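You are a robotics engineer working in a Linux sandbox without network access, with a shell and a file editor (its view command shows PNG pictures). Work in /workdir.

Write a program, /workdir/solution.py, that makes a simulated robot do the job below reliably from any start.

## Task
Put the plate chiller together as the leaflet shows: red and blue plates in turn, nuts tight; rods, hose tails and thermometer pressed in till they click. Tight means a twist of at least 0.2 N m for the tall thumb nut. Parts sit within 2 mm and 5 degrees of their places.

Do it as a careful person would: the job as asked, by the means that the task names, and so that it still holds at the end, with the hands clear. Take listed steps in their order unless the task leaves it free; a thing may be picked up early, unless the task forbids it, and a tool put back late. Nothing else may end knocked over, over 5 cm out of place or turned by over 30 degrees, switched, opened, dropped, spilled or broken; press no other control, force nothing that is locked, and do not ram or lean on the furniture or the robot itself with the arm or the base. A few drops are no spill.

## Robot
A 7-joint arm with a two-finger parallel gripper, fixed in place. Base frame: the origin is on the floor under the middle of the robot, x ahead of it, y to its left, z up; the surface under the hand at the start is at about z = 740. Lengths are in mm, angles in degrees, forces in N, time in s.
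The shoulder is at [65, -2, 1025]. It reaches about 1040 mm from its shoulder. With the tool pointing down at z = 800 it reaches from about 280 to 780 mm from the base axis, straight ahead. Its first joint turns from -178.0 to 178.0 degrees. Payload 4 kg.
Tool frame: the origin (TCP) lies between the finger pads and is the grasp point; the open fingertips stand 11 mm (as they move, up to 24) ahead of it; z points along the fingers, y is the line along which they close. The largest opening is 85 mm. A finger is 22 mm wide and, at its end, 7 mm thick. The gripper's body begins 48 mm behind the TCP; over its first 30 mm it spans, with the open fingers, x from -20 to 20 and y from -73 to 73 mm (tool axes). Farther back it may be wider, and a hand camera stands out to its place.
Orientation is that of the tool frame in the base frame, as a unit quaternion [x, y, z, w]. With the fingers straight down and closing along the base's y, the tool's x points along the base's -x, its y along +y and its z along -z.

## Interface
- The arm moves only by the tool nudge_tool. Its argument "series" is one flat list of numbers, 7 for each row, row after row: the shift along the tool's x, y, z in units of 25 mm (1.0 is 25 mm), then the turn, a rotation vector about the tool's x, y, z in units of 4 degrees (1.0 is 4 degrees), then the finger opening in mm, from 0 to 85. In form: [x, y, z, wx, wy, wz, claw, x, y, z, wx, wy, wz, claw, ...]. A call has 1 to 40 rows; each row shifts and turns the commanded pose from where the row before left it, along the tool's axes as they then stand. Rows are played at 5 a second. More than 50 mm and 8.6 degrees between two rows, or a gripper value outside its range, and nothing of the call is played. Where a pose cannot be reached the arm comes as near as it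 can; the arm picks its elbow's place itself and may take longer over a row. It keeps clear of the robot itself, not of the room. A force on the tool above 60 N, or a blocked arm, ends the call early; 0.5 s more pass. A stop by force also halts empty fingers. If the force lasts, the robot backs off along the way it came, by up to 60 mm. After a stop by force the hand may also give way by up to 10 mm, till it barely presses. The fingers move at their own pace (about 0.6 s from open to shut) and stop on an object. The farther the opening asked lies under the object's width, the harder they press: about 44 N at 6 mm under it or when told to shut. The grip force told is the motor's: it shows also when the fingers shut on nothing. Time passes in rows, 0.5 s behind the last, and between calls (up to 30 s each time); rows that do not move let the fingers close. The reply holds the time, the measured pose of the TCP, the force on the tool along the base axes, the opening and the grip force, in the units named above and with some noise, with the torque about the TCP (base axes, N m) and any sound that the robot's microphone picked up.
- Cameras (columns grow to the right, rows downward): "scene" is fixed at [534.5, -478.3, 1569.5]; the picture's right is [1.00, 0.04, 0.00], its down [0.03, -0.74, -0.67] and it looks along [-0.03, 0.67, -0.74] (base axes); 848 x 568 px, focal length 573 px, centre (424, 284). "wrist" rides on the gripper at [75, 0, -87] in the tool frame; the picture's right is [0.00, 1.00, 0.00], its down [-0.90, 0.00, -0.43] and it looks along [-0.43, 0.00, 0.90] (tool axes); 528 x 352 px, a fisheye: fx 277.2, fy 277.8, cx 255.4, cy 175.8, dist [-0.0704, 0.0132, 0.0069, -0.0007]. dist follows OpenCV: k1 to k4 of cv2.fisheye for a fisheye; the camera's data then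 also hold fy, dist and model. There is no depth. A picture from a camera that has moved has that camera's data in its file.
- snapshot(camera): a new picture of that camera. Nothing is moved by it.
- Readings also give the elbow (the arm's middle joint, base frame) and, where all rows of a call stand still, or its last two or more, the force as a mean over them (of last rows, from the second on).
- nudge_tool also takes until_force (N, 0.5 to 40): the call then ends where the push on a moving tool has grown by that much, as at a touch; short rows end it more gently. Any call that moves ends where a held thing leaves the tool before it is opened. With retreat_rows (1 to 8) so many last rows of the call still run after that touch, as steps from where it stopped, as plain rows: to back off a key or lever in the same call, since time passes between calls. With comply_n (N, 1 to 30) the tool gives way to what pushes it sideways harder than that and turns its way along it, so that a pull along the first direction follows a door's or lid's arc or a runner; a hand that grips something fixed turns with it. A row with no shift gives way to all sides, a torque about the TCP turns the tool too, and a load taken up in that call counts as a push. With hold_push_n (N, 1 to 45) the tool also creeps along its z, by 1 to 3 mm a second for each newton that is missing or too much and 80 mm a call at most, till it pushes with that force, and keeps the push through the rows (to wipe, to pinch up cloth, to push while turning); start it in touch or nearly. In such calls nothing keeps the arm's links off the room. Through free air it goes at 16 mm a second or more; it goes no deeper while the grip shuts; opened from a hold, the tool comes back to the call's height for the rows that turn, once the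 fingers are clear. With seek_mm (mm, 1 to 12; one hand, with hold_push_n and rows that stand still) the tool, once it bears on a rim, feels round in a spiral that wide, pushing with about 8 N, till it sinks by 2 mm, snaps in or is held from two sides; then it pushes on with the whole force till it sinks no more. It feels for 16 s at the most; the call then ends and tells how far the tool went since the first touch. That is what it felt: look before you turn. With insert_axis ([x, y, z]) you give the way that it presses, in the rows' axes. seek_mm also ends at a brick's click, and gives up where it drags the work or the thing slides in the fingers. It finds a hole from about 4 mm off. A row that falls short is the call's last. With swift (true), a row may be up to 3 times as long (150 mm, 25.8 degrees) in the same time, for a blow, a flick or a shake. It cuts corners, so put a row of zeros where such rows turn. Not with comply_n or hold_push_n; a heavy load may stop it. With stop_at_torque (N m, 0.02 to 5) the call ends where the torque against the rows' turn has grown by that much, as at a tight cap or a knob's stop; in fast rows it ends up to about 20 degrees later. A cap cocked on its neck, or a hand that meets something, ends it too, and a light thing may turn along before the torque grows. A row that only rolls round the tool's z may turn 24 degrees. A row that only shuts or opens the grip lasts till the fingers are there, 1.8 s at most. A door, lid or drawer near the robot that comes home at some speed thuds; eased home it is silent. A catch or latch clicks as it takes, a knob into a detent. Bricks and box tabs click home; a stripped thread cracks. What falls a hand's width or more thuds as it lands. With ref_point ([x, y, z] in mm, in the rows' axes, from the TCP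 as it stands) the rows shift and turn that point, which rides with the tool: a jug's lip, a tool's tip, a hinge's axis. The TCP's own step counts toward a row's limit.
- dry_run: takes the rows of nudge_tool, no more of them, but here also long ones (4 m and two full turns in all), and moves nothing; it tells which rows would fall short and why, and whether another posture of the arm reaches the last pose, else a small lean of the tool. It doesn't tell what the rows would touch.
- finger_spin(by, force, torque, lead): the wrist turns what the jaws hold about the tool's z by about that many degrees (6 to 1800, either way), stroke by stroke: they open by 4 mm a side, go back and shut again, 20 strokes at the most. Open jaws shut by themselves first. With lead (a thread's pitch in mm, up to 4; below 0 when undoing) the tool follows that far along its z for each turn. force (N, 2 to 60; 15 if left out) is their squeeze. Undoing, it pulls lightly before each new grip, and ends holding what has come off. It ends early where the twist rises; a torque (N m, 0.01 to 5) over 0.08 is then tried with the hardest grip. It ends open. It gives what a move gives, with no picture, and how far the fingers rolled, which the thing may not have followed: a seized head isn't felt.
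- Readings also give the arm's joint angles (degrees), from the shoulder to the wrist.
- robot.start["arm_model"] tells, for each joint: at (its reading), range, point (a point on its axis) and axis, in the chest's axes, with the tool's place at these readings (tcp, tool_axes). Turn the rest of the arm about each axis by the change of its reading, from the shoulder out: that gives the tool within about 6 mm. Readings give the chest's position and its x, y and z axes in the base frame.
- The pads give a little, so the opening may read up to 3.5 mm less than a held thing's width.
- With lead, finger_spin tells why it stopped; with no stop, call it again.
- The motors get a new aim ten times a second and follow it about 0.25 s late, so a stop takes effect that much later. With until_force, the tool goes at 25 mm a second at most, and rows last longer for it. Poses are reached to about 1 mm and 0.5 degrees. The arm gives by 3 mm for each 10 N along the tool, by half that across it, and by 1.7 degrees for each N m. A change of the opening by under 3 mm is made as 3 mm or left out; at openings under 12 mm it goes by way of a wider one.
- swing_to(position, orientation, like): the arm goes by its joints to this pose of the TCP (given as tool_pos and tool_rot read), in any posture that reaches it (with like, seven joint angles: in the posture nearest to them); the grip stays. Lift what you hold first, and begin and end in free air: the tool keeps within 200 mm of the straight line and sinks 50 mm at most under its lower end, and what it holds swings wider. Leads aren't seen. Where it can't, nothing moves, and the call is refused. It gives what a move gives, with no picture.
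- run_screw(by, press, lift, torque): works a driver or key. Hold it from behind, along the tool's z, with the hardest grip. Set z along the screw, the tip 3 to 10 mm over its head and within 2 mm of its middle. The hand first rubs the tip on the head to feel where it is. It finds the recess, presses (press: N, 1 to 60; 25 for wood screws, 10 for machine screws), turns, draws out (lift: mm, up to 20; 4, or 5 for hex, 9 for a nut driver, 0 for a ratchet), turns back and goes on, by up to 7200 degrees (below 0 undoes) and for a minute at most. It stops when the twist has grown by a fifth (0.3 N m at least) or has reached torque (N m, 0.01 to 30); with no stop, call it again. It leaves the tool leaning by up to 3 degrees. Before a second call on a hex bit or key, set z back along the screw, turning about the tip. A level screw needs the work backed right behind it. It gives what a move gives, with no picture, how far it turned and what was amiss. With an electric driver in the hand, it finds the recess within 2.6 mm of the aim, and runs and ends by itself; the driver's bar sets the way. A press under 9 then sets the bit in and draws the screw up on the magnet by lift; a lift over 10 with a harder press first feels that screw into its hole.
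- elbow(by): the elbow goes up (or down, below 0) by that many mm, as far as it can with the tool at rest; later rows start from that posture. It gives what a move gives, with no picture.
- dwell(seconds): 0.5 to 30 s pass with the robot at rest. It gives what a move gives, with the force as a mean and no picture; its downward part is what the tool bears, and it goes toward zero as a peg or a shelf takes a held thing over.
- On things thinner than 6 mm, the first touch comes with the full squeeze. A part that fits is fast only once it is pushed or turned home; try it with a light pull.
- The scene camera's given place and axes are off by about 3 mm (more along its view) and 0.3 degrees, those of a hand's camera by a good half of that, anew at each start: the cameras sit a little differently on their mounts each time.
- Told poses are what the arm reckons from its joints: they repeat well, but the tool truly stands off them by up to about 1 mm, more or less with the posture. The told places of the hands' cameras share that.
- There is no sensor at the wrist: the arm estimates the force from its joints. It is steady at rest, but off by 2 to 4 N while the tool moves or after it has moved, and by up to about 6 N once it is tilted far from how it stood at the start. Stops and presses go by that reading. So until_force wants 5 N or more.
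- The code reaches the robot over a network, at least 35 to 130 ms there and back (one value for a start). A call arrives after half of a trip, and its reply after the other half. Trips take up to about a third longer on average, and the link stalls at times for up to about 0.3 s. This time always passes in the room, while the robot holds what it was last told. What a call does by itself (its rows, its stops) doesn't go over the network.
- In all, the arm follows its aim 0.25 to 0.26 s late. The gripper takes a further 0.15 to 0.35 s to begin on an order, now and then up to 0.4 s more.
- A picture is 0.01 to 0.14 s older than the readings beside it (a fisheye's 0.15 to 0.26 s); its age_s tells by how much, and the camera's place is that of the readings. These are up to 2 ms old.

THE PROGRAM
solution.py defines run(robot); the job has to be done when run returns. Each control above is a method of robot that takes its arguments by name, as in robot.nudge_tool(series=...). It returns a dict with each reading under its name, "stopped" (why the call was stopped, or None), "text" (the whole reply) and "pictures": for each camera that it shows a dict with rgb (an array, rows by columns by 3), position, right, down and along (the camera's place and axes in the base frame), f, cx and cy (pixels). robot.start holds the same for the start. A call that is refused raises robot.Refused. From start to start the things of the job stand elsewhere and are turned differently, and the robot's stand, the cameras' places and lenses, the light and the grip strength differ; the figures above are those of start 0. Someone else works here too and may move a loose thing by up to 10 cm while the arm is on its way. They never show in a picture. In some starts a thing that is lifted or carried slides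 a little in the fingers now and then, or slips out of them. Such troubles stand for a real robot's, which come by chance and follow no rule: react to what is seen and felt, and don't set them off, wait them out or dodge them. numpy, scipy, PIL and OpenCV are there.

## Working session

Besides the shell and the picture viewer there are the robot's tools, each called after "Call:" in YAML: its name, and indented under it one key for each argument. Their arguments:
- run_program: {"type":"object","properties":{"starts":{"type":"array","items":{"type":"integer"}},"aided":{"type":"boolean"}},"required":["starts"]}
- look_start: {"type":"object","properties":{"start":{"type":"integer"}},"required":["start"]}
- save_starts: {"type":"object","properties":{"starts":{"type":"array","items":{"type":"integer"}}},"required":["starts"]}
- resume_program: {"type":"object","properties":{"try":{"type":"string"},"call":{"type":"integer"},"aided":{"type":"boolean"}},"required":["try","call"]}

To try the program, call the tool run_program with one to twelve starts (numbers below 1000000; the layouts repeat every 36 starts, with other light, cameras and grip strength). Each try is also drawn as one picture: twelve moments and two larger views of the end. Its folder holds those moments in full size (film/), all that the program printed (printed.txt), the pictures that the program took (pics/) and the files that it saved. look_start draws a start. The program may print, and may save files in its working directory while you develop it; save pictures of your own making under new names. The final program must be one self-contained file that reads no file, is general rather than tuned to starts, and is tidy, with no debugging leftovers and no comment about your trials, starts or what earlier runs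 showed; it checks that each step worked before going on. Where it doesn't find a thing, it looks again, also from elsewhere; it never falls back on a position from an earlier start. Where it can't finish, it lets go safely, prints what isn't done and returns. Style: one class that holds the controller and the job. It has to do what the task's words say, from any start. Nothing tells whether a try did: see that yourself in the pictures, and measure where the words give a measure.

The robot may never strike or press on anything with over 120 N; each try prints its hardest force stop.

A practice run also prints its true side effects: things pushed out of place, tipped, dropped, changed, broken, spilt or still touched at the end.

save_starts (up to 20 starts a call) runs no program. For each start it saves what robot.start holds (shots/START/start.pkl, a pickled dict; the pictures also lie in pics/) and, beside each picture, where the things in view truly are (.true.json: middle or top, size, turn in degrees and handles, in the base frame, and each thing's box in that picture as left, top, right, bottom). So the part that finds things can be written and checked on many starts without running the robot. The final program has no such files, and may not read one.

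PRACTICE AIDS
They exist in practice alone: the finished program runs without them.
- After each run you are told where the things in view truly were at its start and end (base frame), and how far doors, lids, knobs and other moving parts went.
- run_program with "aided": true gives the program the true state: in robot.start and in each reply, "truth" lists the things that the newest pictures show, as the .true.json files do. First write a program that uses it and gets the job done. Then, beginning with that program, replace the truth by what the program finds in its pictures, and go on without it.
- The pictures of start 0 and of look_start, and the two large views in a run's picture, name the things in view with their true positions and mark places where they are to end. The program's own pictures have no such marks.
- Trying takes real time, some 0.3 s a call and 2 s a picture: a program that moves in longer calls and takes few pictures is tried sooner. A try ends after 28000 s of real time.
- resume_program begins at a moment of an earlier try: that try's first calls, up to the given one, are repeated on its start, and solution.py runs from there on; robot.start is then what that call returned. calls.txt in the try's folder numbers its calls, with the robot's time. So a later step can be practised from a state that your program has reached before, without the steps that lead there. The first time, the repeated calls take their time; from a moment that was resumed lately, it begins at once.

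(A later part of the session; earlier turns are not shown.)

```bash
cd /workdir; cat dev/src/10_head.py dev/src/20_init.py dev/src/50_grip.py
```

```text
"""Puts the plate chiller together: rods, gasket plates, pressure plate, nuts, hose tails, thermometer."""
from copy import copy
from functools import lru_cache
from itertools import islice, product
from types import SimpleNamespace

import cv2
import numpy as np
from scipy.ndimage import gaussian_filter, map_coordinates
from scipy.spatial.distance import cdist
from scipy.spatial.transform import Rotation

TABLE = 740.0
UP = np.array([0.0, 0.0, 1.0])
UPPER_ARM, FOREARM, WRIST_TO_TCP = 420.8, 314.4, 309.5
SHORTEST_SPAN, LONGEST_SPAN = 250.0, 726.0
CARRY_HEIGHT = 838.0
CAMERA_AT = np.array([75.0, 0.0, -88.0])
MAST = (-55, 165)
# How far the sloping rib on a finger's back may nudge a loose thing aside.
RIB_GIVE = 6.0

# The kit, in each part's own frame: mm, z up from its lower end. "cover" is the pressure plate,
# "back" a gasket plate that lies upside down, "foot" the sheet on which the leaflet stands.
PLATES, PLATE_WIDTH = ('plate', 'back'), 56
ROD_HOLES = [(-84, 0), (84, 0)]
STUDS = [(-44, -42), (44, 42), (-44, 42), (44, -42)]
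SOCKETS = {'red': [(-64, -14.5), (64, 14.5)], 'blue': [(-64, 14.5), (64, -14.5)]}
WIDE_HOLES = [(x, -29.5) for x in (-66, -22, 22, 66)]
BLOCK_HOLES = {'rod': [(-66, 28.5, 14), (66, 28.5, 14)], 'thermometer': [(x, y, 8) for x, y in [(0, 28.5)] + WIDE_HOLES]}
RACK_PITCH, RACK_TOP = 86.0, TABLE + 14
KIT = [('cover', None, 1), ('base', None, 1), ('block', None, 1), ('plate', 'red', 4), ('plate', 'blue', 4), ('rod', None, 2),
       ('tail', 'red', 2), ('tail', 'blue', 2), ('thermometer', None, 1), ('nut', None, 4)]
PLATE_PITCH, THREAD_PITCH = 4.2, 1.25
# How deep the parts that click go into their holes; a rod's wrong end stays higher than this over its seat.
ENTRY, WRONG_END = {'rod': 11.5, 'tail': 12, 'thermometer': 17.5}, 3.4
# Degrees of one stroke on a nut and till a nut meets the pressure plate; the twist that counts as tight.
STROKE, FREE_RUN, TIGHT = 216, 1400, 0.3
GASKET = [(-44, 26.2), (72, 26.2), (75.5, 23), (75.5, 7), (72, 3.8), (59, 2.5), (56.5, -1), (49, -23), (44, -26.2)]

# Boxes: x, y, half length, half width, bottom, top.
BOXES = {
    'base': [(0, 0, 100, 56, 0, 15)],
    'block': [(0, 0, 82, 48, 0, 26.3)],
    'plate': [(0, 0, 91, 28, 0, 2.3), (0, 0, 76.5, 27.5, 2.3, 4.2)],
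    'back': [(0, 0, 91, 28, 0, 4.2)],
    'cover': [(0, 0, 97, 28, 0, 10), (-44, 0, 13, 55, 0, 10), (44, 0, 13, 55, 0, 10)],
    'rack': [(x, 0, 6, 165, 0, 14) for x in (-50, 50)] + [(0, y, 44, 6, 0, 10) for y in (-86, 86)],
    'leaflet': [(0, 1.5, 213, 1.5, 0, 302)],
    'foot': [(x, 101, 35.5, 97, 0, 1) for x in np.arange(-177.5, 178, 71)],
}
# Round pieces: x, y, bottom, top, radius.
ROUNDS = {
    'base': [(x, y, 15, 83, 4) for x, y in STUDS],
    'cover': [(x, y, 10, 25, 10.5) for x, y in SOCKETS['red'] + SOCKETS['blue']] + [(0, 0, 10, 28, 7)],
    'rod': [(0, 0, 0, 11.5, 3), (0, 0, 11.5, 66, 4), (0, 0, 66, 71, 3.1), (0, 0, 71, 75, 2)],
    'nut': [(0, 0, 0, 17, 7), (0, 0, 17, 27, 12.7)],
    'tail': [(0, 0, 0, 12.5, 5.4), (0, 0, 12.5, 27.8, 8.9), (0, 0, 27.8, 50.8, 6.1)],
    'thermometer': [(0, 0, 0, 19.7, 2.25), (0, 0, 19.7, 29.8, 22.1)],
}
# Holes and painted circles: x, y, z, radius, the shade that is stronger inside.
CIRCLES = {
    'base': [(x, y, 15, 3.2, 'dark') for x, y in ROD_HOLES],
    'block': [(x, y, 26.3, 6.5, 'dark') for x, y in WIDE_HOLES],
    'back': [(x, y, 4.2, 6.5, 'any') for x, y in SOCKETS['red'] + SOCKETS['blue']],
    'cover': ([(x, y, 24, 6.6, 'dark') for x, y in SOCKETS['red'] + SOCKETS['blue']] + [(0, 0, 28, 7, 'any')]
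              + [(x, y, 10, 4.9, 'any') for x, y in STUDS + ROD_HOLES]),
    'nut': [(0, 0, 27, 4.2, 'dark'), (0, 0, 0, 4.2, 'dark')],
    'tail': [(0, 0, 50.8, 4, 'dark'), (0, 0, 0, 3.5, 'dark')],
    'thermometer': [(0, 0, 29.8, 19.9, 'light')],
}
# How a part can lie: the tilt of its z, and the place along z that shows best from above.
RESTS = {
    'base': [(0, 15)], 'block': [(0, 25)], 'cover': [(0, 8)], 'plate': [(0, 3)], 'back': [(0, 4)], 'rod': [(90, 37)],
    'nut': [(0, 27), (72, 18), (90, 18), (180, 17)], 'tail': [(90, 25), (0, 25), (180, 25)],
    'thermometer': [(42.6, 28), (180, 20)],
}
# Least score of the shape seen from above, and least share of its lines, for a part to count as seen.
LEAST_SCORE = {'base': 0.4, 'block': 0.4, 'cover': 0.45, 'plate': 0.2, 'back': 0.4, 'rod': 0.2, 'nut': 0.3, 'tail': 0.5,
               'thermometer': 0.3}
LEAST_MATCH = {'base': 0.35, 'block': 0.35, 'cover': 0.35, 'plate': 0.33, 'back': 0.35, 'rod': 0.31, 'nut': 0.33,
               'tail': 0.33, 'thermometer': 0.33}
# Gripped along its z: the width there, the deepest and the shallowest place for the fingertips, the most slant.
END_GRIPS = {'rod': (8, 39, 51, 0), 'plate': (56, -11.5, 2.5, 0), 'cover': (14, 11.5, 17.5, 16), 'nut': (25.5, 3, 21, 16),
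             'tail': (13, 29, 37, 0), 'thermometer': (44, 10, 22, 16)}
# Gripped from aside: the width and the place along z, the best first.
SIDE_GRIPS = {'rod': [(8, 34), (8, 50), (8, 16)], 'nut': [(25.5, 22), (14, 5)], 'tail': [(18, 21), (13, 42), (12.4, 0)],
              'thermometer': [(44, 23.5)]}
# Tilts at which a part may be set down to be gripped anew, the most helpful first.
SET_DOWN_TILTS = {'rod': (90,), 'nut': (0, 85), 'tail': (0, 90), 'thermometer': (42.6, 70)}
# How far a held part may be from where it is thought: along and about x, y and z.
HOLD_DOUBT = {'rod': (1, 1, 2, 2, 2, 0), 'plate': (1, 1, 3, 1.5, 1.5, 0.5), 'cover': (1, 1, 3, 1, 1, 1.5),
              'nut': (0.3, 0.3, 2, 0, 0, 0), 'tail': (0.3, 0.3, 2, 0, 0, 0), 'thermometer': (2, 2, 3, 1, 1, 0)}
NAMES = {'rod': 'guide rod', 'plate': 'gasket plate', 'back': 'gasket plate', 'cover': 'pressure plate',
         'nut': 'thumb nut', 'tail': 'hose tail'}
SHADES = {'base': 'grey', 'block': 'wood', 'cover': 'grey', 'back': 'grey', 'rod': 'wood', 'nut': 'grey', 'thermometer': 'grey'}
# The shade that gives a lost part away, where it is not the part's colour; the things that show the same shade, and those
# on which a finer test tells the two apart.
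TINTS = {'rod': 'wood', 'back': 'grey', 'cover': 'red', 'nut': 'grey', 'thermometer': 'grey'}
ALIKE = {'red': ('cover',), 'blue': ('cover',), 'wood': ('rod',),
         'grey': ('cover', 'base', 'plate', 'rod', 'nut', 'thermometer')}
SIMILAR = {'red': ('cover',), 'blue': ('cover',), 'grey': ('cover',), 'wood': ('block', 'rack')}
BLIND, PLAIN, SIMILAR_GROUND = 0, 1, 2
# A part before the leaflet shows as a change in the print: up to this height, and by so much of these shades.
PRINT_HEIGHT, PRINT_CHANGE = 90, {'dark': 0.12, 'u': 0.1, 'v': 0.1}


def turn(vector):
    """Rotation matrix of a rotation vector in degrees."""
    return cv2.Rodrigues(np.radians(np.asarray(vector, float)))[0]


def turn_vector(matrix):
    """Rotation vector, in degrees, of a rotation matrix."""
    return np.degrees(Rotation.from_matrix(matrix).as_rotvec())


def turn_between(a, b):
    """The shortest rotation vector from one direction to another."""
    return unit(np.cross(a, b)) * angle_between(a, b)


def lean_of(axes):
    """Rotation vector by which a tool with these axes leans away from pointing straight down."""
    return turn_between(-UP, axes[:, 2])


def yawed(angle):
    return turn([0, 0, angle])


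def heading(vector):
    return np.degrees(np.arctan2(vector[1], vector[0]))


def wrap(angle, period=360.0):
    return (angle + period / 2) % period - period / 2


def unit(vector):
    return vector / (np.linalg.norm(vector, axis=-1, keepdims=True) + 1e-9)


def angle_between(a, b):
    return np.degrees(np.arccos(np.clip(unit(a) @ unit(b), -1, 1)))


def level_distance(a, b):
    return np.hypot(a[0] - b[0], a[1] - b[1])


def facing(yaw, tilt=0.0):
    """Tool axes: fingers down, camera side towards yaw, fingers leaning that way by tilt."""
    return yawed(yaw) @ np.diag([1.0, -1.0, -1.0]) @ turn([0, tilt, 0])


def fingertip(opening):
    """How far the fingertips stand ahead of the TCP."""
    return np.sqrt(57.15 ** 2 - (opening / 2 - 5.5) ** 2) - 32.85


def thing(kind, pos, axes, colour=None):
    return SimpleNamespace(kind=kind, pos=np.array(pos, float), axes=axes, colour=colour, fixed=False, seen=True,
                           stays=False, match=0.0, score=0.0, misses=0, searches=0, screwed=0.0, set_downs=[])


def point_of(part, *local):
    return part.pos + part.axes @ np.array(local, float)


def slant_in(tool, part):
    """The angle, about the line along which the fingers close, from the fingers to the part's z."""
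    x, _, z = part.axes[:, 2] @ tool
    return np.degrees(np.arctan2(x, z))


def name_of(kind, colour=None):
    return ' '.join(filter(None, [colour, NAMES.get(kind, kind)]))


def box_points(low, high, spacing):
    """Points on the faces of a box."""
    grid = np.array(list(product(*(np.linspace(a, b, 2 + int(abs(b - a) / spacing)) for a, b in zip(low, high)))))
    return grid[((grid == grid.min(0)) | (grid == grid.max(0))).any(1)]


def plane(window, height, cell):
    x, y = np.meshgrid(np.arange(window[0], window[2], cell), np.arange(window[1], window[3], cell))
    return np.stack([x, y, np.full_like(x, height)], -1)


def around(place, half):
    return np.r_[place[:2] - half, place[:2] + half]


def circle_points(x, y, z, radius, count):
    angle = np.linspace(0, 2 * np.pi, count, endpoint=False)
    return np.stack([x + radius * np.cos(angle), y + radius * np.sin(angle), np.full(count, float(z))], 1)


@lru_cache(None)
def pieces(kind):
    """Surface points of each convex piece of a part."""
    boxes = [box_points((x - a, y - b, low), (x + a, y + b, high), 12) for x, y, a, b, low, high in BOXES.get(kind, [])]
    return boxes + [np.concatenate([circle_points(x, y, z, r, 16) for z in np.linspace(low, high, 4)])
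                    for x, y, low, high, r in ROUNDS.get(kind, [])]


def surface(part):
    return np.concatenate(pieces(part.kind)) @ part.axes.T + part.pos


def middle(kind):
    points = np.concatenate(pieces(kind))
    return (points.min(0) + points.max(0)) / 2


def centre(part):
    return point_of(part, *middle(part.kind))


def swap_ends(part):
    part.pos, part.axes = point_of(part, *2 * middle(part.kind)), part.axes @ turn([180, 0, 0])


def spaced(finds, order):
    """The finds in that order, without those at the place of an earlier one."""
    result = []
    for find in sorted(finds, key=order):
        if all(level_distance(centre(find), centre(other)) > (50 if find.kind in BOXES else 18) for other in result):
            result.append(find)
    return result


def is_certain(find):
    return find.score > 0.33 or find.score > 0.18 and find.match > 0.45


def resting(kind, place, axes, support, colour=None, anchor=None):
    """A part with its middle (or the anchor on its z) over the place and its lowest point on the support's height."""
    part = thing(kind, np.r_[place[:2], 0] - axes @ (middle(kind) if anchor is None else anchor * UP), axes, colour)
    part.pos[2] += support - surface(part)[:, 2].min()
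    return part


def at_rest(part):
    """The pose that a part takes when it is let go just over the table."""
    tilt = angle_between(part.axes[:, 2], UP)
    change = min((rest - tilt for rest, _ in RESTS[part.kind]), key=abs)
    return resting(part.kind, centre(part), turn(change * unit(np.cross(UP, part.axes[:, 2]))) @ part.axes, TABLE, part.colour)


def gap(points, part):
    """Distance of each point from the part, below zero inside it."""
    x, y, z = np.moveaxis((points - part.pos) @ part.axes, -1, 0)
    result = np.full(x.shape, np.inf)
    for cx, cy, a, b, low, high in BOXES.get(part.kind, []):
        result = np.minimum(result, np.maximum.reduce([abs(x - cx) - a, abs(y - cy) - b, low - z, z - high]))
    for cx, cy, low, high, r in ROUNDS.get(part.kind, []):
        result = np.minimum(result, np.maximum.reduce([np.hypot(x - cx, y - cy) - r, low - z, z - high]))
    return result


@lru_cache(None)
def hand_pieces(opening):
    """Surface points in the tool frame: the ribs on the fingers' backs, the fingers, links, body, wrist and camera."""
    side, tip = opening / 2, fingertip(opening)
    links = [(8, 3.2, (side + 10, tip - 13), (side + 10, tip - 34)),
             (11, 3.6, (side + 3.6, tip - 3.6), (side + 3.6, tip - 34)),
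             (13.5, 6.5, (side + 9, tip - 40), (side + 25.5, tip - 51)),
             (19.5, 6, (side + 7.5, tip - 44.5), (13.2, -77.5)),
             (12, 6, (side + 25.5, tip - 51), (60, -65 - 0.28 * opening))]
    result = []
    for (width, radius, start, end), sign in product(links, (-1, 1)):
        span = np.subtract(end, start)
        bar = box_points((-width, -radius, -radius), (width, np.linalg.norm(span) + radius, radius), 7)
        result.append((bar @ turn([heading(span), 0, 0]).T + [0, *start]) * [1, sign, 1])
    body = [((-30, -38, -80), (30, 38, -63)), ((-38, -40, -150), (38, 40, -80)), ((-56, -20, -122), (-38, 20, -80)),
            ((-45, -45, -320), (70, 45, -150))]
    camera = box_points((-30, -17, -32), (15, 17, 0), 15) @ turn([0, -25.5, 0]).T + CAMERA_AT
    return result + [box_points(low, high, 18) for low, high in body] + [camera]


def hand_points(pos, axes, opening):
    return np.concatenate(hand_pieces(round(opening))) @ axes.T + pos


def pinch(points):
    """Width and middle of what lies between the pads, of points given from the fingertips; and how unsafe that hold is."""
    between, about = (points[(abs(points[:, 0]) < 11 + rim) & (points[:, 2] < rim - 2)] for rim in (0, 4))
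    if len(between) < 7:
        return 0, 0, np.inf
    low, high = between[:, 1].min(), between[:, 1].max()
    touches = [between[abs(between[:, 1] - side) < 0.7].mean(0) for side in (low, high)]
    skew = angle_between(touches[1] - touches[0], np.array([0, 1, 0]))
    return high - low, (low + high) / 2, skew / 3 + 2 * min(np.ptp(about[:, 1]) - high + low, 3)


def untilted(grips):
    """The best grips as ways to set a part down as it lay: cost, grip and the tool's tilt."""
    return [(grip.cost + 20, grip, np.degrees(np.arcsin(grip.axes[2, 0]))) for grip in grips[:3]]


def camera_pose(view, mount):
    """The camera's place and axes: as told, put right by how it really sits on its mount."""
    return view.eye + view.lens @ mount[:3], view.lens @ turn(mount[3:])


def project(view, mount, points):
    """Pixel (column, row) of each point in a picture of the wrist's fisheye."""
    eye, axes = camera_pose(view, mount)
    x, y, z = np.moveaxis((points - eye) @ axes, -1, 0)
    radius = np.hypot(x, y) + 1e-9
    angle = np.arctan2(radius, z)
    bent = angle * np.polyval([*view.dist[::-1], 1], np.minimum(angle, 1.2) ** 2) / radius
    return np.stack([view.cx + view.fx * bent * x, view.cy + view.fy * bent * y], -1)


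def rays(view, mount):
    """The direction in which each pixel of a picture of the wrist's fisheye looks."""
    rows, columns = np.indices(view.free.shape)
    flat, angles = np.dstack([(columns - view.cx) / view.fx, (rows - view.cy) / view.fy]), np.linspace(0, 1.2, 50)
< truncated lines 323-900 >
... each with the part's pose."""
        at, held_axes = (part.pos - grip.pos) @ grip.axes, grip.axes.T @ part.axes
        load, large = (surface(part) - grip.pos) @ grip.axes, part.kind in BOXES
        for spot, turned in product(spots, (0, 30, -30, 60, -60, 90, -90, 135, -135, 180)):
            axes = facing(heading(grip.axes[:, 0]) + turned) @ turn(tilt)
            trial = resting(part.kind, spot, axes @ held_axes, TABLE, part.colour)
            pos = trial.pos - axes @ at
            fall = max(0, TABLE + 1.3 - hand_points(pos, axes, grip.width)[:, 2].min())
            if fall > (22 if large else 0.5 if trial.axes[2, 2] > 0.9 else 7):
                return
            pos = pos + fall * UP
            joints = self.workable(pos, axes)
            if joints is not None and joints[3] < 128 and all(
                    self.room(pos + shift, axes, grip.width + 16, load) > 10
                    for shift in (0, 25 * UP, -40 * axes[:, 2])):
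                yield pos, axes, at_rest(trial)

    def is_handy(self, part):
        """Whether a part that lies so, or a little nearer or farther, can be taken to be fitted, stood up or turned over."""
        def has_grips(trial):
            if part.kind == 'back':
                return self.flipping_grips(trial)
            return self.end_grips(trial) or (part.kind in ('rod', 'nut', 'tail') and part.axes[2, 2] > -0.5
                                             and self.side_grips(trial, 128))

        outwards = unit((part.pos - self.shoulder) * [1, 1, 0])
        return all(has_grips(thing(part.kind, part.pos + shift * outwards, part.axes)) for shift in (10, -10))

    def plan_turn(self, part, ways, patience=30):
        """Of so many usable ways, a grip and a pose to set the part down from, after which it is handy; or None."""
        spots, plans = self.free_spots(part), []
        others, self.parts = self.parts, [other for other in self.parts if other is not part]
        try:
            for grip, tilt in ways:
                poses = list(islice(self.set_down_poses(part, grip, tilt, spots), 20)) if len(plans) < patience else []
                for pos, axes, trial in poses:
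                    if self.is_handy(trial):
                        return grip, pos, axes
                plans += [(grip, pos, axes) for pos, axes, _ in poses[:1]]
        finally:
            self.parts = others
        return plans[0] if plans else None

    def turn_round(self, part):
        """Sets a part down elsewhere, stands it up or turns it over, to grip it anew; tells whether there was a way to."""
        if part.kind in PLATES:
            flips = self.flipping_grips(part) if part.kind == 'back' else []
            for grip in flips or sorted(self.edge_grips(part) + self.face_grips(part), key=lambda grip: grip.cost):
                self.take(part, grip)
                (self.turn_over if flips else self.put_aside)()
                return True
        if part.kind in BOXES:
            return False
        ways = self.turning_ways(part)
        if (part.misses > 1 or not ways and part.kind == 'rod') and self.shove(part):
            return True
        ways = sorted(ways or untilted(self.rough_grips(part)), key=lambda way: way[0])
        plan = self.plan_turn(part, [(grip, [0, lean, 0]) for _, grip, lean in ways])
        if plan is None:
            return self.shove(part)
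        self.take(part, plan[0])
        self.set_down(*plan[1:])
        return True

    def free_shifts(self, part):
        """Shifts along the table that bring a part more room or nearer to the arm, each with its gain."""
        def gain(shift):
            gaps = [min(gap(points + share * shift, other).min() for other in others) for share in np.linspace(0, 1, 9)]
            if min(gaps) < min(gaps[0], 1) - 1.5 or cv2.pointPolygonTest(border, tuple((hub + shift)[:2]), True) < 50:
                return 0
            out, then = (max(level_distance(place, self.shoulder), 680) for place in (hub, hub + shift))
            return min(gaps[-1], 25) - min(gaps[0], 25) + max(out - then, -20) / 3 - np.linalg.norm(shift) / 30

        points, hub, border = surface(part), centre(part), np.float32(self.table_outline)
        others = [other for other in self.parts if other is not part and other is not self.foot]
        turns = np.add.outer((0, 180), (0, -3, 3, -7, 7, 90)).flat if part.kind == 'rod' else range(0, 360, 30)
        for turned in turns if points[:, 2].min() < TABLE + 4 else ():
            shift = max(np.outer((30, 60, 100, 150, 210, 280), yawed(heading(part.axes[:, 2]) + turned)[:, 0]), key=gain)
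            if gain(shift) > 3:
                yield shift, gain(shift)

    def shoving_poses(self, part, way):
        """Poses with the backs of the shut fingers just behind the part and over the table, each with its cost."""
        points, across = surface(part), np.cross(UP, way)
        rear = points[points @ way < (points @ way).min() + 1.5].mean(0)
        for turned, tilt, lean in product((-90, 90), (0, -5, 5, -12, 12, -25, 25), (0, -20, 20, -40, 40)):
            axes = turn(tilt * way) @ turn(lean * across) @ facing(heading(way) + turned)
            fingers = np.concatenate(hand_pieces(0)[:4]) @ axes.T
            lift = TABLE + 1.4 - fingers[:, 2].min()
            low, high = (fingers[fingers[:, 2] + lift < z] for z in (centre(part)[2] + 0.5, points[:, 2].max() + 2))
            left, right, behind = (low @ across).min(), (low @ across).max(), rear @ way - (high @ way).max() - 5
            for cover in (cover for cover in (1, 2.5, 6) if 2 * cover < right - left):
                for side in (left + cover, right - cover):
                    yield behind * way + (rear @ across - side) * across + lift * UP, axes, (abs(tilt) + abs(lean)) / 15 - cover

    def shove(self, part):
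        """Slides a small part away from what hems it in, with shut fingers; tells whether there was a way to."""
        plans, ignore = [], [part, self.foot]
        for shift, gain in self.free_shifts(part):
            for pos, axes, cost in self.shoving_poses(part, unit(shift)):
                stops, room = [pos - 30 * axes[:, 2], *np.linspace(pos, pos + shift, 2 + int(np.linalg.norm(shift) / 30))], 3
                for stop in stops:
                    if room > 0:
                        room = 0 if self.workable(stop, axes) is None else min(room, self.room(stop, axes, 0, ignore=ignore))
                if room > 0:
                    tried = any(np.linalg.norm(failed.pos - pos) < 3 for failed in self.failed_grips)
                    plans.append((cost - 1.5 * room - gain / 3 + 6 * tried, pos, axes, shift))
        if not plans:
            return False
        _, pos, axes, shift = min(plans, key=lambda plan: plan[0])
        self.failed_grips.append(SimpleNamespace(pos=pos, axes=axes))
        self.travel(pos - 30 * axes[:, 2], axes, 0)
        before, part.seen = centre(part), False
        if self.confirm(part, self.look()):
            pos = pos + centre(part) - before
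            self.move(pos - 26 * axes[:, 2])
            if self.feel(pos, 6.0, 3.0) < 2:
                self.feel(pos + shift + 5 * unit(shift), 9.0)
                part.pos, part.misses, part.searches = part.pos + (self.pos - pos) * [1, 1, 0], 0, 0
            self.move(self.within_reach(self.aim - 3 * unit(shift) - 40 * axes[:, 2], axes), step=15)
        return True

    def grip(self):
        return SimpleNamespace(pos=self.pos, axes=self.axes, width=self.opening)

    def put_aside(self):
        """Sets the held part down on a bare place: a plate that is held by its faces so that it tips over gasket up."""
        part, slant = self.held, slant_in(self.axes, self.held)
        leans = sorted([wrap(90 - slant), wrap(-90 - slant)], key=abs) if part.kind == 'rod' else [wrap(180 - slant)]
        tilts = [[0, lean, 0] for lean in (*np.clip(leans, -45, 55), 0, 30, -30)]
        if part.kind in PLATES and self.opening < 20:
            tilts.insert(0, [np.sign(self.held_axes[1, 2]) * (-42 if part.kind == 'plate' else 42), 0, 0])
        plan = self.plan_turn(part, [(self.grip(), tilt) for tilt in tilts], patience=1)
        self.set_down(*plan[1:] if plan else (np.r_[self.aim[:2], TABLE + 30], self.aim_axes))

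    def turn_over(self):
        """Stands the held upside-down plate on its far end and lays it down the other way; it swivels between the pads."""
        def arc(length):
            """The tool's places as the hinge comes down round the plate's lower end."""
            return [end - axes @ hinge + length * (np.cos(angle) * UP - np.sin(angle) * ahead)
                    for angle in np.radians(np.linspace(5, 82, 12))]

        back, side = self.held, np.sign(self.axes[2, 0])
        hinge = np.array([-9 * side, 0, fingertip(PLATE_WIDTH) - 2])
        hub, swivel = self.pos + self.axes @ hinge, turn(-85 * side * self.axes[:, 1])
        plate = thing('plate', hub + swivel @ (point_of(back, 0, 0, 4.2) - hub), swivel @ back.axes @ turn([180, 0, 0]))
        reach, back.set_downs = level_distance(back.pos, hub) + 91, []
        for pos, axes, lies in self.set_down_poses(plate, self.grip(), [0, -50 * side, 0], self.free_spots(back)):
            ahead = unit(axes[:, 2] * [1, 1, 0])
            end = np.r_[(pos + axes @ hinge + reach * ahead)[:2], TABLE]
            if all(self.workable(stop, axes) is not None and self.room(stop, axes, 72) > 10 for stop in arc(reach)):
                self.travel(self.within_reach(arc(reach)[0] + 25 * UP, axes), axes)
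                reach += self.feel(arc(reach)[0] - 15 * UP, 6.0, 3.0) - 15
                self.glide([(stop, axes) for stop in arc(reach - 2)], 8, until_force=25)
                back.kind, back.pos, back.axes = lies.kind, lies.pos, lies.axes
                self.release(back)
                back.seen = False
                return
        self.put_aside()

    def set_down(self, pos, axes):
        self.travel(self.within_reach(pos + 24 * UP, axes), axes, floor=TABLE + 20)
        self.feel(pos - 3 * UP, 5.0, 3.0)
        self.move(self.pos + 0.3 * UP)
        self.release(self.held)

    def release(self, part):
        self.jaws(self.opening + 16)
        self.move(self.within_reach(self.aim - 40 * self.aim_axes[:, 2], self.aim_axes), step=15)
        lies = at_rest(part)
        part.seen = angle_between(lies.axes[:, 2], part.axes[:, 2]) < 4
        part.pos, part.axes = lies.pos, lies.axes
        part.set_downs.append(centre(part))

    def draw_in(self, plates):
        """Slides plates that are out of reach along their rack, while the other plates still weigh the rack down."""
        def lacking(plate):
            return next((length for length in range(0, 300, 6)
                         if level_distance(plate.pos + length * inwards(plate), self.shoulder) < 718), 0)

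        def inwards(plate):
            return plate.axes[:, 1] * np.sign(plate.axes[:, 1] @ (self.shoulder - plate.pos))

        far = [plate for plate in plates if level_distance(plate.pos, self.shoulder) > 722]
        for plate in sorted(far, key=lacking):
            way = inwards(plate)
            ahead = [(other.pos - plate.pos) @ way - RACK_PITCH for other in plates
                     if (other.pos - plate.pos) @ way > 20 and abs((other.pos - plate.pos) @ plate.axes[:, 0]) < 170]
            length = min([max(map(lacking, far))] + ahead)
            if length > min(lacking(plate), 30) - 1:
                self.slide(plate, way, length)

    def slide(self, plate, way, length):
        """Pulls a plate along by its far edge, with fingers that lean outwards and rise a little."""
        if not self.confirm(plate, self.look_at(plate.pos)):
            plate.seen = False
            raise RuntimeError('the gasket plate is not where it was')
        ignore = [plate] + [part for part in self.parts if part.kind == 'rack' or part.kind == 'plate']
        for lean, side in product((15, 22, 29, 36, 42), (1, -1)):
            axes = facing(heading(-side * way), side * lean)
            touch = plate.pos - way * (28 + 5 * np.tan(np.radians(lean))) - 2.5 * UP - axes @ [-11 * side, 0, fingertip(60)]
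            stops = [touch - 6 * way + 30 * UP, touch - 6 * way, touch + length * way + 2 * UP]
            if all(self.workable(pos, axes) is not None and self.room(pos, axes, 60, ignore=ignore) > 5 for pos in stops):
                self.travel(stops[0], axes, 60)
                if self.feel(stops[1]) < 3:
                    plate.pos = plate.pos + way * max(0, length - self.feel(stops[2], 10.0, 5.0))
                self.move(self.aim - 4 * way + 8 * UP)
                self.move(self.aim + 30 * UP)
                return

    def loose(self, kind, colour):
        """The parts of that kind that are still to be fitted, looked for again where their place is in doubt."""
        parts = [part for part in self.parts
                 if name_of(part.kind) == name_of(kind) and colour in (None, part.colour) and not part.fixed]
        for part in parts:
            if not part.seen:
                self.search(part)
        return parts

    def fetch(self, kind, colour):
        """Ends with such a part in the hand, held so that it can be put in its place; what lies on the chiller first."""
        def on_chiller(part):
            return gap(surface(part) * [1, 1, 0] + (TABLE + 5) * UP, self.base).min() < 0

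        def order(part):
            out = level_distance(part.pos, self.shoulder)
            return not on_chiller(part), part is not turned, -out if kind == 'plate' else out

        turned = None
        for _ in range(6):
            loose = sorted(self.loose(kind, colour), key=order)
            if not loose:
                self.find_missing(kind, colour)
                continue
            if kind == 'plate':
                self.draw_in(loose)
            for group in [loose] if not on_chiller(loose[0]) else [loose[:1]] + [loose] * (kind != 'plate'):
                for part in group:
                    for grip in self.working_grips(part):
                        return self.take(part, grip)
                turned = next(filter(self.turn_round, group), None)
                if turned is not None:
                    break
            else:
                loose[0].seen, loose[0].misses = False, 0
                raise RuntimeError(f'there is no way to grip the {name_of(kind, loose[0].colour)}')
        raise RuntimeError(f'no {name_of(kind, colour)} could be taken')

    def find_missing(self, kind, colour):
        """Looks over the whole table, and on top of things, for a part that has not been seen yet."""
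        for _, tint, count in (entry for entry in KIT if entry[0] == kind and colour in (None, entry[1])):
            if sum(part.kind == kind and part.colour == tint for part in self.parts) < count:
                part = resting(kind, (self.block or self.base).pos, np.eye(3), TABLE - 60, tint)
                part.seen = False
                return self.search(part)
```

```bash
cd /workdir; sed -n 320,427p dev/src/10_head.py; cat dev/src/20_init.py
```

```text
    """The direction in which each pixel of a picture of the wrist's fisheye looks."""
    rows, columns = np.indices(view.free.shape)
    flat, angles = np.dstack([(columns - view.cx) / view.fx, (rows - view.cy) / view.fy]), np.linspace(0, 1.2, 50)
    angle = np.interp(np.linalg.norm(flat, axis=-1), angles * np.polyval([*view.dist[::-1], 1], angles ** 2), angles)
    return np.dstack([unit(flat) * np.sin(angle)[..., None], np.cos(angle)]) @ camera_pose(view, mount)[1].T


def sample(image, pixels, outside=0.0):
    return map_coordinates(image, [pixels[..., 1], pixels[..., 0]], order=1, cval=outside)


def shades(rgb, table):
    """How much each pixel looks like each material, judged against the table's colour."""
    tone = np.log(cv2.GaussianBlur(rgb.astype(np.float32), (0, 0), 0.7) + 8)
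    u, v = tone[..., 0] - tone[..., 1] - table[0], tone[..., 2] - tone[..., 1] - table[1]
    solid = np.clip((np.hypot(u, v) - 0.03) / 0.11, 0, 1)
    maps = {'red': (u + 1.2 * np.minimum(v - 0.1, 0) - 0.22) / 0.4, 'blue': (v - u - 0.1) / 0.4,
            'wood': np.minimum(-0.02 - v, u - 0.1) / 0.1, 'brass': np.minimum(-0.2 - v, 0.3 - abs(u - 0.35)) / 0.15,
            'table': 1 - solid, 'grey': np.minimum(solid, 2 - np.hypot(u - 0.14, v - 0.13) / 0.09)}
    maps = {name: np.clip(value, 0, 1).astype(np.float32) for name, value in maps.items()}
    light = np.exp(tone.mean(-1) - table[2])
    maps.update(light=light, dark=-light, redness=np.float32(u + np.minimum(v, 0)), blueness=np.float32(v - u),
                u=np.float32(u), v=np.float32(v))
    return maps


def outline(part, eye):
    """The part's lines that face the eye, in its own frame: points, directions, shade and whether it is a cord."""
    eye = (eye - part.pos) @ part.axes
    lines = []

    def straight(a, b, shade='any', cord=False):
        a, b = np.array(a, float), np.array(b, float)
        count = int(np.clip(np.linalg.norm(b - a) / 3, 2, 24))
        lines.append((a + np.outer((np.arange(count) + 0.5) / count, b - a), np.tile(unit(b - a), (count, 1)), shade, cord))

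    def ring(x, y, z, radius, shade='any', cord=False):
        points = circle_points(x, y, z, radius, int(np.clip(2.5 * radius, 16, 40)))
        lines.append((points, np.cross(UP, points - [x, y, z]) / radius * np.sign(eye[2] - z), shade, cord))

    if part.kind == 'plate':
        side = 1 if part.colour == 'red' else -1
        loop = [(turned * x, turned * side * y, 3.5) for turned in (1, -1) for x, y in GASKET]
        for a, b in zip(loop, np.roll(loop, -1, 0)):
            straight(a, b, part.colour + 'ness', True)
        for x in (-1, 1):
            ring(64 * x, -14.5 * x * side, 3.5, 9, part.colour + 'ness', True)
    elif part.kind == 'leaflet':
        corners = [(-213, 0, 200), (-213, 0, 0), (213, 0, 0), (213, 0, 200)]
        for a, b in zip(corners, corners[1:]):
            straight(a, b)
    else:
        for x, y, a, b, low, high in BOXES.get(part.kind, []):
            corners = np.array([(x - a, y - b), (x + a, y - b), (x + a, y + b), (x - a, y + b)], float)
            for start, end in zip(corners, np.roll(corners, -1, 0)):
                near = (eye[:2] - start) @ [end[1] - start[1], start[0] - end[0]] > 0
                z = low if near and part.kind != 'base' else high
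                straight((*start, z), (*end, z))
                outer = gap(lines[-1][0] * [1, 1, 0] + (low + high) / 2 * UP, thing(part.kind, 0, np.eye(3))) > -0.1
                lines[-1] = (lines[-1][0][outer], lines[-1][1][outer], 'any', False)
    for x, y, low, high, radius in ROUNDS.get(part.kind, []) if part.kind != 'cover' else []:
        spread = np.degrees(np.arccos(min(1, radius / level_distance(eye, (x, y)))))
        for side in (-spread, spread):
            flank = [x, y, 0] + yawed(heading(eye - [x, y, 0]) + side) @ [radius, 0, 0]
            straight(flank + low * UP, flank + high * UP)
        rims = {'base': [], 'rod': {0, 75} & {low, high}, 'thermometer': {low, high} if low else []}
        for z in rims.get(part.kind, [low, high]):
            ring(x, y, z, radius)
    for circle in CIRCLES.get(part.kind, []):
        ring(*circle)
    return lines


@lru_cache(None)
def probes(kind, colour):
    """Points from a part's middle: where its tint shows, just beside that, and on its surface."""
    part, body = thing(kind, 0, np.eye(3), colour), np.concatenate(pieces(kind))
    cloud = np.random.default_rng(0).uniform(body.min(0) - 10, body.max(0) + 10, (6000, 3))
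    if kind == 'back':
        cloud[:, 2] = middle(kind)[2]
    if kind == 'plate':
        inside = np.concatenate([line[0] for line in outline(part, UP)])[::2]
    elif kind == 'cover':
        inside = np.concatenate([circle_points(x, y, z, 9, 16) for x, y in SOCKETS['red'] for z in (18, 24)])
    else:
        inside = cloud[gap(cloud, part) < 0]
    away = cdist(cloud, inside).min(1) if kind in BOXES else gap(cloud, part) + 3
    beside = cloud[(away > 6) & (away < 11)]
    return [points - middle(kind) for points in (inside[:90], beside[:90], body[::1 + len(body) // 90])]


def stencil(part, cell):
    """Weights, seen from above, that score a shade inside the part's footprint against the rim around it."""
    half = int((np.abs(surface(part)[:, :2]).max() + 14) / cell)

    def drawn(points):
        return np.int32(np.round(16 * ((points @ part.axes.T + part.pos)[:, :2] / cell + half)))

    inside = np.zeros((2 * half + 1,) * 2, np.uint8)
    if part.kind == 'plate':
        for points, *_ in outline(part, part.pos + UP):
            cv2.polylines(inside, [drawn(points)], False, 1, max(1, round(4 / cell)), shift=4)
    else:
        for points in pieces(part.kind)[part.kind == 'thermometer':]:
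            cv2.fillConvexPoly(inside, cv2.convexHull(drawn(points)), 1, shift=4)
    away = cv2.distanceTransform(1 - inside, cv2.DIST_L2, 3) * cell
    rim = (away > 2.5) & (away < 10)
    return np.float32(inside / inside.sum() - rim / rim.sum())


class ChillerAssembly:
    """The controller and the job. A step that goes amiss raises RuntimeError and is then tried again."""

    def __init__(self, robot):
        self.robot = robot
        points = robot.start['arm_model']['point']
        self.shoulder = np.array(robot.start['chest position']) + [*points[0][:2], points[1][2]]
        self.mount = np.zeros(6)
        self.table_colour = self.table_outline = self.table_axis = self.table_sector = None
        self.parts = []
        self.leaflet = self.foot = self.first_print = None
        self.base = self.block = self.cover = self.seat = None
        self.held = self.held_at = self.held_axes = self.first_hold = None
        self.clicked = False
        self.failed_grips, self.idle_twists = [], []
        self.read(robot.start)
        self.aim, self.aim_axes, self.claw = self.pos, self.axes, 85.0

    # ---- Moving

    def read(self, reply):
        self.reply = reply
        self.pos = np.array(reply['tool_pos'], float)
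        self.axes = Rotation.from_quat(reply['tool_rot']).as_matrix()
        self.joints = np.array(reply['joint angles'], float)
        self.opening = reply['opening']
        self.stopped = reply.get('stopped')
        self.clicked |= any(line.startswith('heard') and ('snap' in line or 'click' in line)
                            for line in reply.get('text', '').splitlines())
        if self.held is not None:
            self.held.pos, self.held.axes = self.pos + self.axes @ self.held_at, self.axes @ self.held_axes

    def hold(self, part):
        """Notes how the part sits in the hand."""
        self.held, self.held_at, self.held_axes = part, (part.pos - self.pos) @ self.axes, self.axes.T @ part.axes

    def send(self, rows, **options):
        """Plays the rows; tells whether they ran to their end."""
        before = self.opening
        for first in range(0, len(rows), 40):
            self.read(self.robot.nudge_tool(series=[float(v) for row in rows[first:first + 40] for v in row], **options))
            if self.held is not None and ('left the tool' in (self.stopped or '') or self.opening < 0.6 * before):
                lost, self.held = self.held, None
                lost.seen = False
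                self.aim, self.aim_axes = self.pos, self.axes
                raise RuntimeError(f'the {name_of(lost.kind, lost.colour)} slipped out of the fingers')
            if self.stopped:
                return False
        return True

    def glide(self, poses, step=40.0, **options):
        """Goes through the poses in straight lines; tells whether it got to the last one unstopped."""
        rows, pos, axes = [], self.aim, self.aim_axes
        for next_pos, next_axes in poses:
            shift, twist = next_pos - pos, turn_vector(axes.T @ next_axes)
            count = int(max(1, np.ceil(np.linalg.norm(shift) / step), np.ceil(np.linalg.norm(twist) / 8)))
            rows += [[*(shift @ axes @ turn(twist * i / count)) / count / 25, *twist / count / 4, self.claw]
                     for i in range(count)]
            pos, axes = next_pos, next_axes
        if self.send(rows, **options):
            self.aim, self.aim_axes = pos, axes
            if np.linalg.norm(self.pos - pos) < 4 and np.linalg.norm(turn_vector(self.axes.T @ axes)) < 1.5:
                return True
        elif len(poses) == 1 and 'line' in self.reply['text']:
            way = unit(pos - self.aim)
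            self.aim = self.aim + way * ((self.pos - self.aim) @ way)
            return False
        self.aim, self.aim_axes = self.pos, self.axes
        return False

    def move(self, pos, axes=None, step=30.0):
        """Goes straight to a pose in free air; after a push it takes more than one go."""
        pose = np.array(pos, float), self.aim_axes if axes is None else axes
        for _ in range(4):
            if self.glide([pose], step):
                return
            if self.stopped:
                break
        raise RuntimeError('the hand did not get where it was sent')

    def feel(self, pos, force=7.0, step=5.0, axes=None):
        """Goes straight towards a place, but no farther than a touch; tells how far it stayed from it."""
        way = unit(pos - self.aim)
        self.glide([(pos, self.aim_axes if axes is None else axes)], step, until_force=force)
        return (pos - self.pos) @ way

    def press(self, force, rows=8, **options):
        self.send([[0] * 6 + [self.claw]] * rows, hold_push_n=force, **options)
        self.aim, self.aim_axes = self.pos, self.axes

    def roll(self, angle, **options):
        """Turns the tool about its z, clockwise seen from behind; tells whether it got all the way."""
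        count = int(max(1, np.ceil(abs(angle) / 24)))
        ran = self.send([[0, 0, 0, 0, 0, angle / count / 4, self.claw]] * count, **options)
        self.aim_axes = self.aim_axes @ turn([0, 0, angle])
        if options or np.linalg.norm(turn_vector(self.axes.T @ self.aim_axes)) > 4:
            self.aim, self.aim_axes = self.pos, self.axes
        return ran

    def jaws(self, opening):
        self.held, self.claw = None, float(np.clip(opening, 0, 85))
        self.send([[0] * 6 + [self.claw]] * 2)

    def posture(self, pos, axes):
        """Joint angles that reach the pose with the elbow up and some room to spare, or None."""
        wrist = pos - WRIST_TO_TCP * axes[:, 2] - self.shoulder
        span = np.linalg.norm(wrist)
        if not SHORTEST_SPAN <= span <= LONGEST_SPAN:
            return None
        bend = np.degrees(np.arccos((span ** 2 - UPPER_ARM ** 2 - FOREARM ** 2) / (2 * UPPER_ARM * FOREARM)))
        lean = angle_between(wrist, UP) - np.degrees(np.arccos((span ** 2 + UPPER_ARM ** 2 - FOREARM ** 2)
                                                               / (2 * UPPER_ARM * span)))
        hand = (yawed(heading(wrist)) @ turn([0, lean + bend, 0])).T @ axes
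        joints = np.array([heading(wrist), lean, 0, bend, -heading(hand[:, 2]), angle_between(hand[:, 2], UP),
                           heading(hand[2])])
        if abs(joints[4]) > 90 and joints[5] < 35:
            joints[4:] = wrap(joints[4] + 180), -joints[5], wrap(joints[6] + 180)
        return joints if abs(joints[4]) < 140 and joints[5] < 112 and abs(joints[6]) < 155 else None

    def workable(self, pos, axes):
        """The posture for a pose to work in, or None: off the robot's mast and the table's ends, where walls may stand."""
        spots = pos[:2] + np.array([[0, 0, -WRIST_TO_TCP - 65], CAMERA_AT, [0, 0, 0]]) @ axes[:2].T
        along, table = spots @ self.table_axis, self.table_outline @ self.table_axis
        inside = np.minimum(along - table.min(), table.max() - along) > [45, 35, 20]
        return self.posture(pos, axes) if inside.all() and level_distance(spots[0], MAST) > 150 else None

    def within_reach(self, pos, axes):
        """The nearest place on the same level that the arm's length allows."""
        wrist = pos - WRIST_TO_TCP * axes[:, 2] - self.shoulder
        out = np.hypot(*wrist[:2])
        nearest, farthest = (np.sqrt(max(span ** 2 - wrist[2] ** 2, 0)) for span in (SHORTEST_SPAN + 1, LONGEST_SPAN - 1))
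        return pos + unit(wrist * [1, 1, 0]) * (np.clip(out, nearest, farthest) - out)

    def eased(self, pos, axes):
        """The pose, drawn into reach and set more upright as far as the wrist needs."""
        for share in np.linspace(0, 1, 11):
            tool = turn(-share * lean_of(axes)) @ axes
            if self.posture(self.within_reach(pos, tool), tool) is not None:
                return self.within_reach(pos, tool), tool
        return self.within_reach(pos, axes), axes

    def rise(self, height=CARRY_HEIGHT + 25):
        self.move(*self.eased(np.r_[self.aim[:2], max(self.aim[2], height)], self.aim_axes), step=20)

    def room(self, pos, axes, opening, load=None, ignore=()):
        """The least gap from the hand, and a load given in the tool frame, to the things; below 0 at the table."""
        points = hand_points(pos, axes, opening)
        if points[:, 2].min() < TABLE + 1.2:
            return -100.0
        if load is not None:
            points = np.r_[points, load @ axes.T + pos]
        least, low = 100.0, np.flatnonzero(points[:, 2] < TABLE + 140)
        on_ribs = low < 2 * len(hand_pieces(round(opening))[0])
        for part in self.parts:
            if part is self.held or any(part is other for other in ignore):
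                continue
            if part is self.leaflet:
                least = min(least, (gap(points, part) - np.interp(points[:, 2] - TABLE, (0, 100), (2, 8))).min())
            elif len(low) and level_distance(part.pos, pos) < (450 if part.kind in BOXES else 280):
                give = 0 if part is self.base or part.fixed else RIB_GIVE
                least = min(least, (gap(points[low], part) + give * on_ribs).min())
        return least

    def load(self):
        return None if self.held is None else (surface(self.held) - self.pos) @ self.axes

    def route(self, start, end, height, pull):
        """Poses on an arc round the arm's column at that height, drawn in by pull in the middle."""
        def described(pos, axes):
            wrist = pos - WRIST_TO_TCP * axes[:, 2] - self.shoulder
            own = yawed(-heading(wrist)) @ axes
            return np.array([heading(wrist), np.hypot(*wrist[:2]), pos[2], *lean_of(own),
                             heading(turn(-lean_of(own)) @ own[:, 0])])

        first, last = (described(*self.eased(np.r_[pos[:2], max(pos[2], height)], axes)) for pos, axes in (start, end))
        change = last - first
        count = int(max(2, np.linalg.norm(end[0] - start[0]) / 30, pull / 10, abs(change[0]) / 4, abs(change[6]) / 10,
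                        np.linalg.norm(change[3:6]) / 7))
        poses = []
        for share in np.linspace(0, 1, count + 1):
            azimuth, out, z, *lean, twist = first + share * change
            axes = yawed(azimuth) @ turn(lean) @ facing(twist)
            pos = self.shoulder + yawed(azimuth) @ [out - pull * np.sin(np.pi * share), 0, 0] + WRIST_TO_TCP * axes[:, 2]
            poses.append(self.eased(np.r_[pos[:2], z], axes))
        return poses

    def travel(self, pos, axes, claw=None, floor=CARRY_HEIGHT):
        """Up, round the column and down to a pose, with hand and load over the floor's height and clear of things."""
        if self.joints[1] < -30 or abs(self.joints[2]) > 25 or abs(self.joints[4]) > 110:
            raised = self.eased(np.r_[self.aim[:2], max(self.aim[2], TABLE + 160)], self.aim_axes)
            self.glide([raised], 20)
            self.swing(*raised)
        start, load = (self.aim, self.aim_axes), self.load()
        wide = self.opening if claw is None else max(self.opening, claw)
        body = np.concatenate(hand_pieces(round(wide)) + ([] if load is None else [load]))
        lowest = floor - min((body @ tool.T)[:, 2].min() for tool in (self.aim_axes, axes))
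        for rise, pull in sorted(product(range(0, 300, 20), (0, 60, 120)), key=sum):
            poses = self.route(start, (pos, axes), lowest + rise, pull)
            ends = min(self.room(*poses[0], wide, load), self.room(*poses[-1], wide, load))
            if all(self.room(*pose, wide, load) >= min(14, max(ends - 2, 4)) for pose in poses):
                break
        else:
            raise RuntimeError('there is no free way for the hand')
        if np.linalg.norm(poses[0][0] - self.aim) > 1 and claw is not None and claw != self.claw:
            self.move(*poses.pop(0))
        self.claw = self.claw if claw is None else float(np.clip(claw, 0, 85))
        poses += [(pos, axes)] * (1 + (np.linalg.norm(poses[-1][0] - pos) > 1))
        if not self.glide(poses):
            if self.stopped:
                raise RuntimeError('the hand met something on its way')
            above = self.eased(np.r_[pos[:2], max(pos[2], lowest + rise + 60)], axes)
            self.glide([self.eased(np.r_[self.aim[:2], max(self.aim[2], above[0][2])], self.aim_axes)])
            self.swing(*above)
            self.move(pos, axes)

    def tool_at(self, joints):
        upper = yawed(joints[0]) @ turn([0, joints[1], 0])
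        fore = upper @ yawed(-joints[2]) @ turn([0, joints[3], 0])
        axes = fore @ yawed(-joints[4]) @ turn([0, joints[5], 0]) @ yawed(180 - joints[6])
        return self.shoulder + UPPER_ARM * upper[:, 2] + FOREARM * fore[:, 2] + WRIST_TO_TCP * axes[:, 2], axes

    def swing_once(self, pos, axes, joints):
        """Goes to a pose by the joints, into the posture nearest to these; tells whether the robot took the order."""
        try:
            self.read(self.robot.swing_to(position=pos.tolist(), like=joints.tolist(),
                                          orientation=Rotation.from_matrix(axes).as_quat().tolist()))
        except self.robot.Refused:
            return False
        self.aim, self.aim_axes = (self.pos, self.axes) if self.stopped else (pos, axes)
        return True

    def swing(self, pos, axes):
        """Goes to a pose with the elbow up: in one swing, or else in short ones with the upper arm raised on the way."""
        joints = self.posture(pos, axes)
        if joints is None or self.swing_once(pos, axes, joints):
            return
        shares = np.linspace(0, 1, 5 + int(abs(joints - self.joints).max() / 40))[1:-1]
        for lift in range(10, 90, 10):
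            steps = [self.joints + share * (joints - self.joints) - lift * np.eye(7)[1] for share in shares]
            if all(self.room(*self.tool_at(step), 85, self.load()) > 50 and self.tool_at(step)[0][2] > TABLE + 200
                   for step in steps):
                for step in steps:
                    self.swing_once(*self.tool_at(step), step)
                self.swing_once(pos, axes, joints)
                return
```

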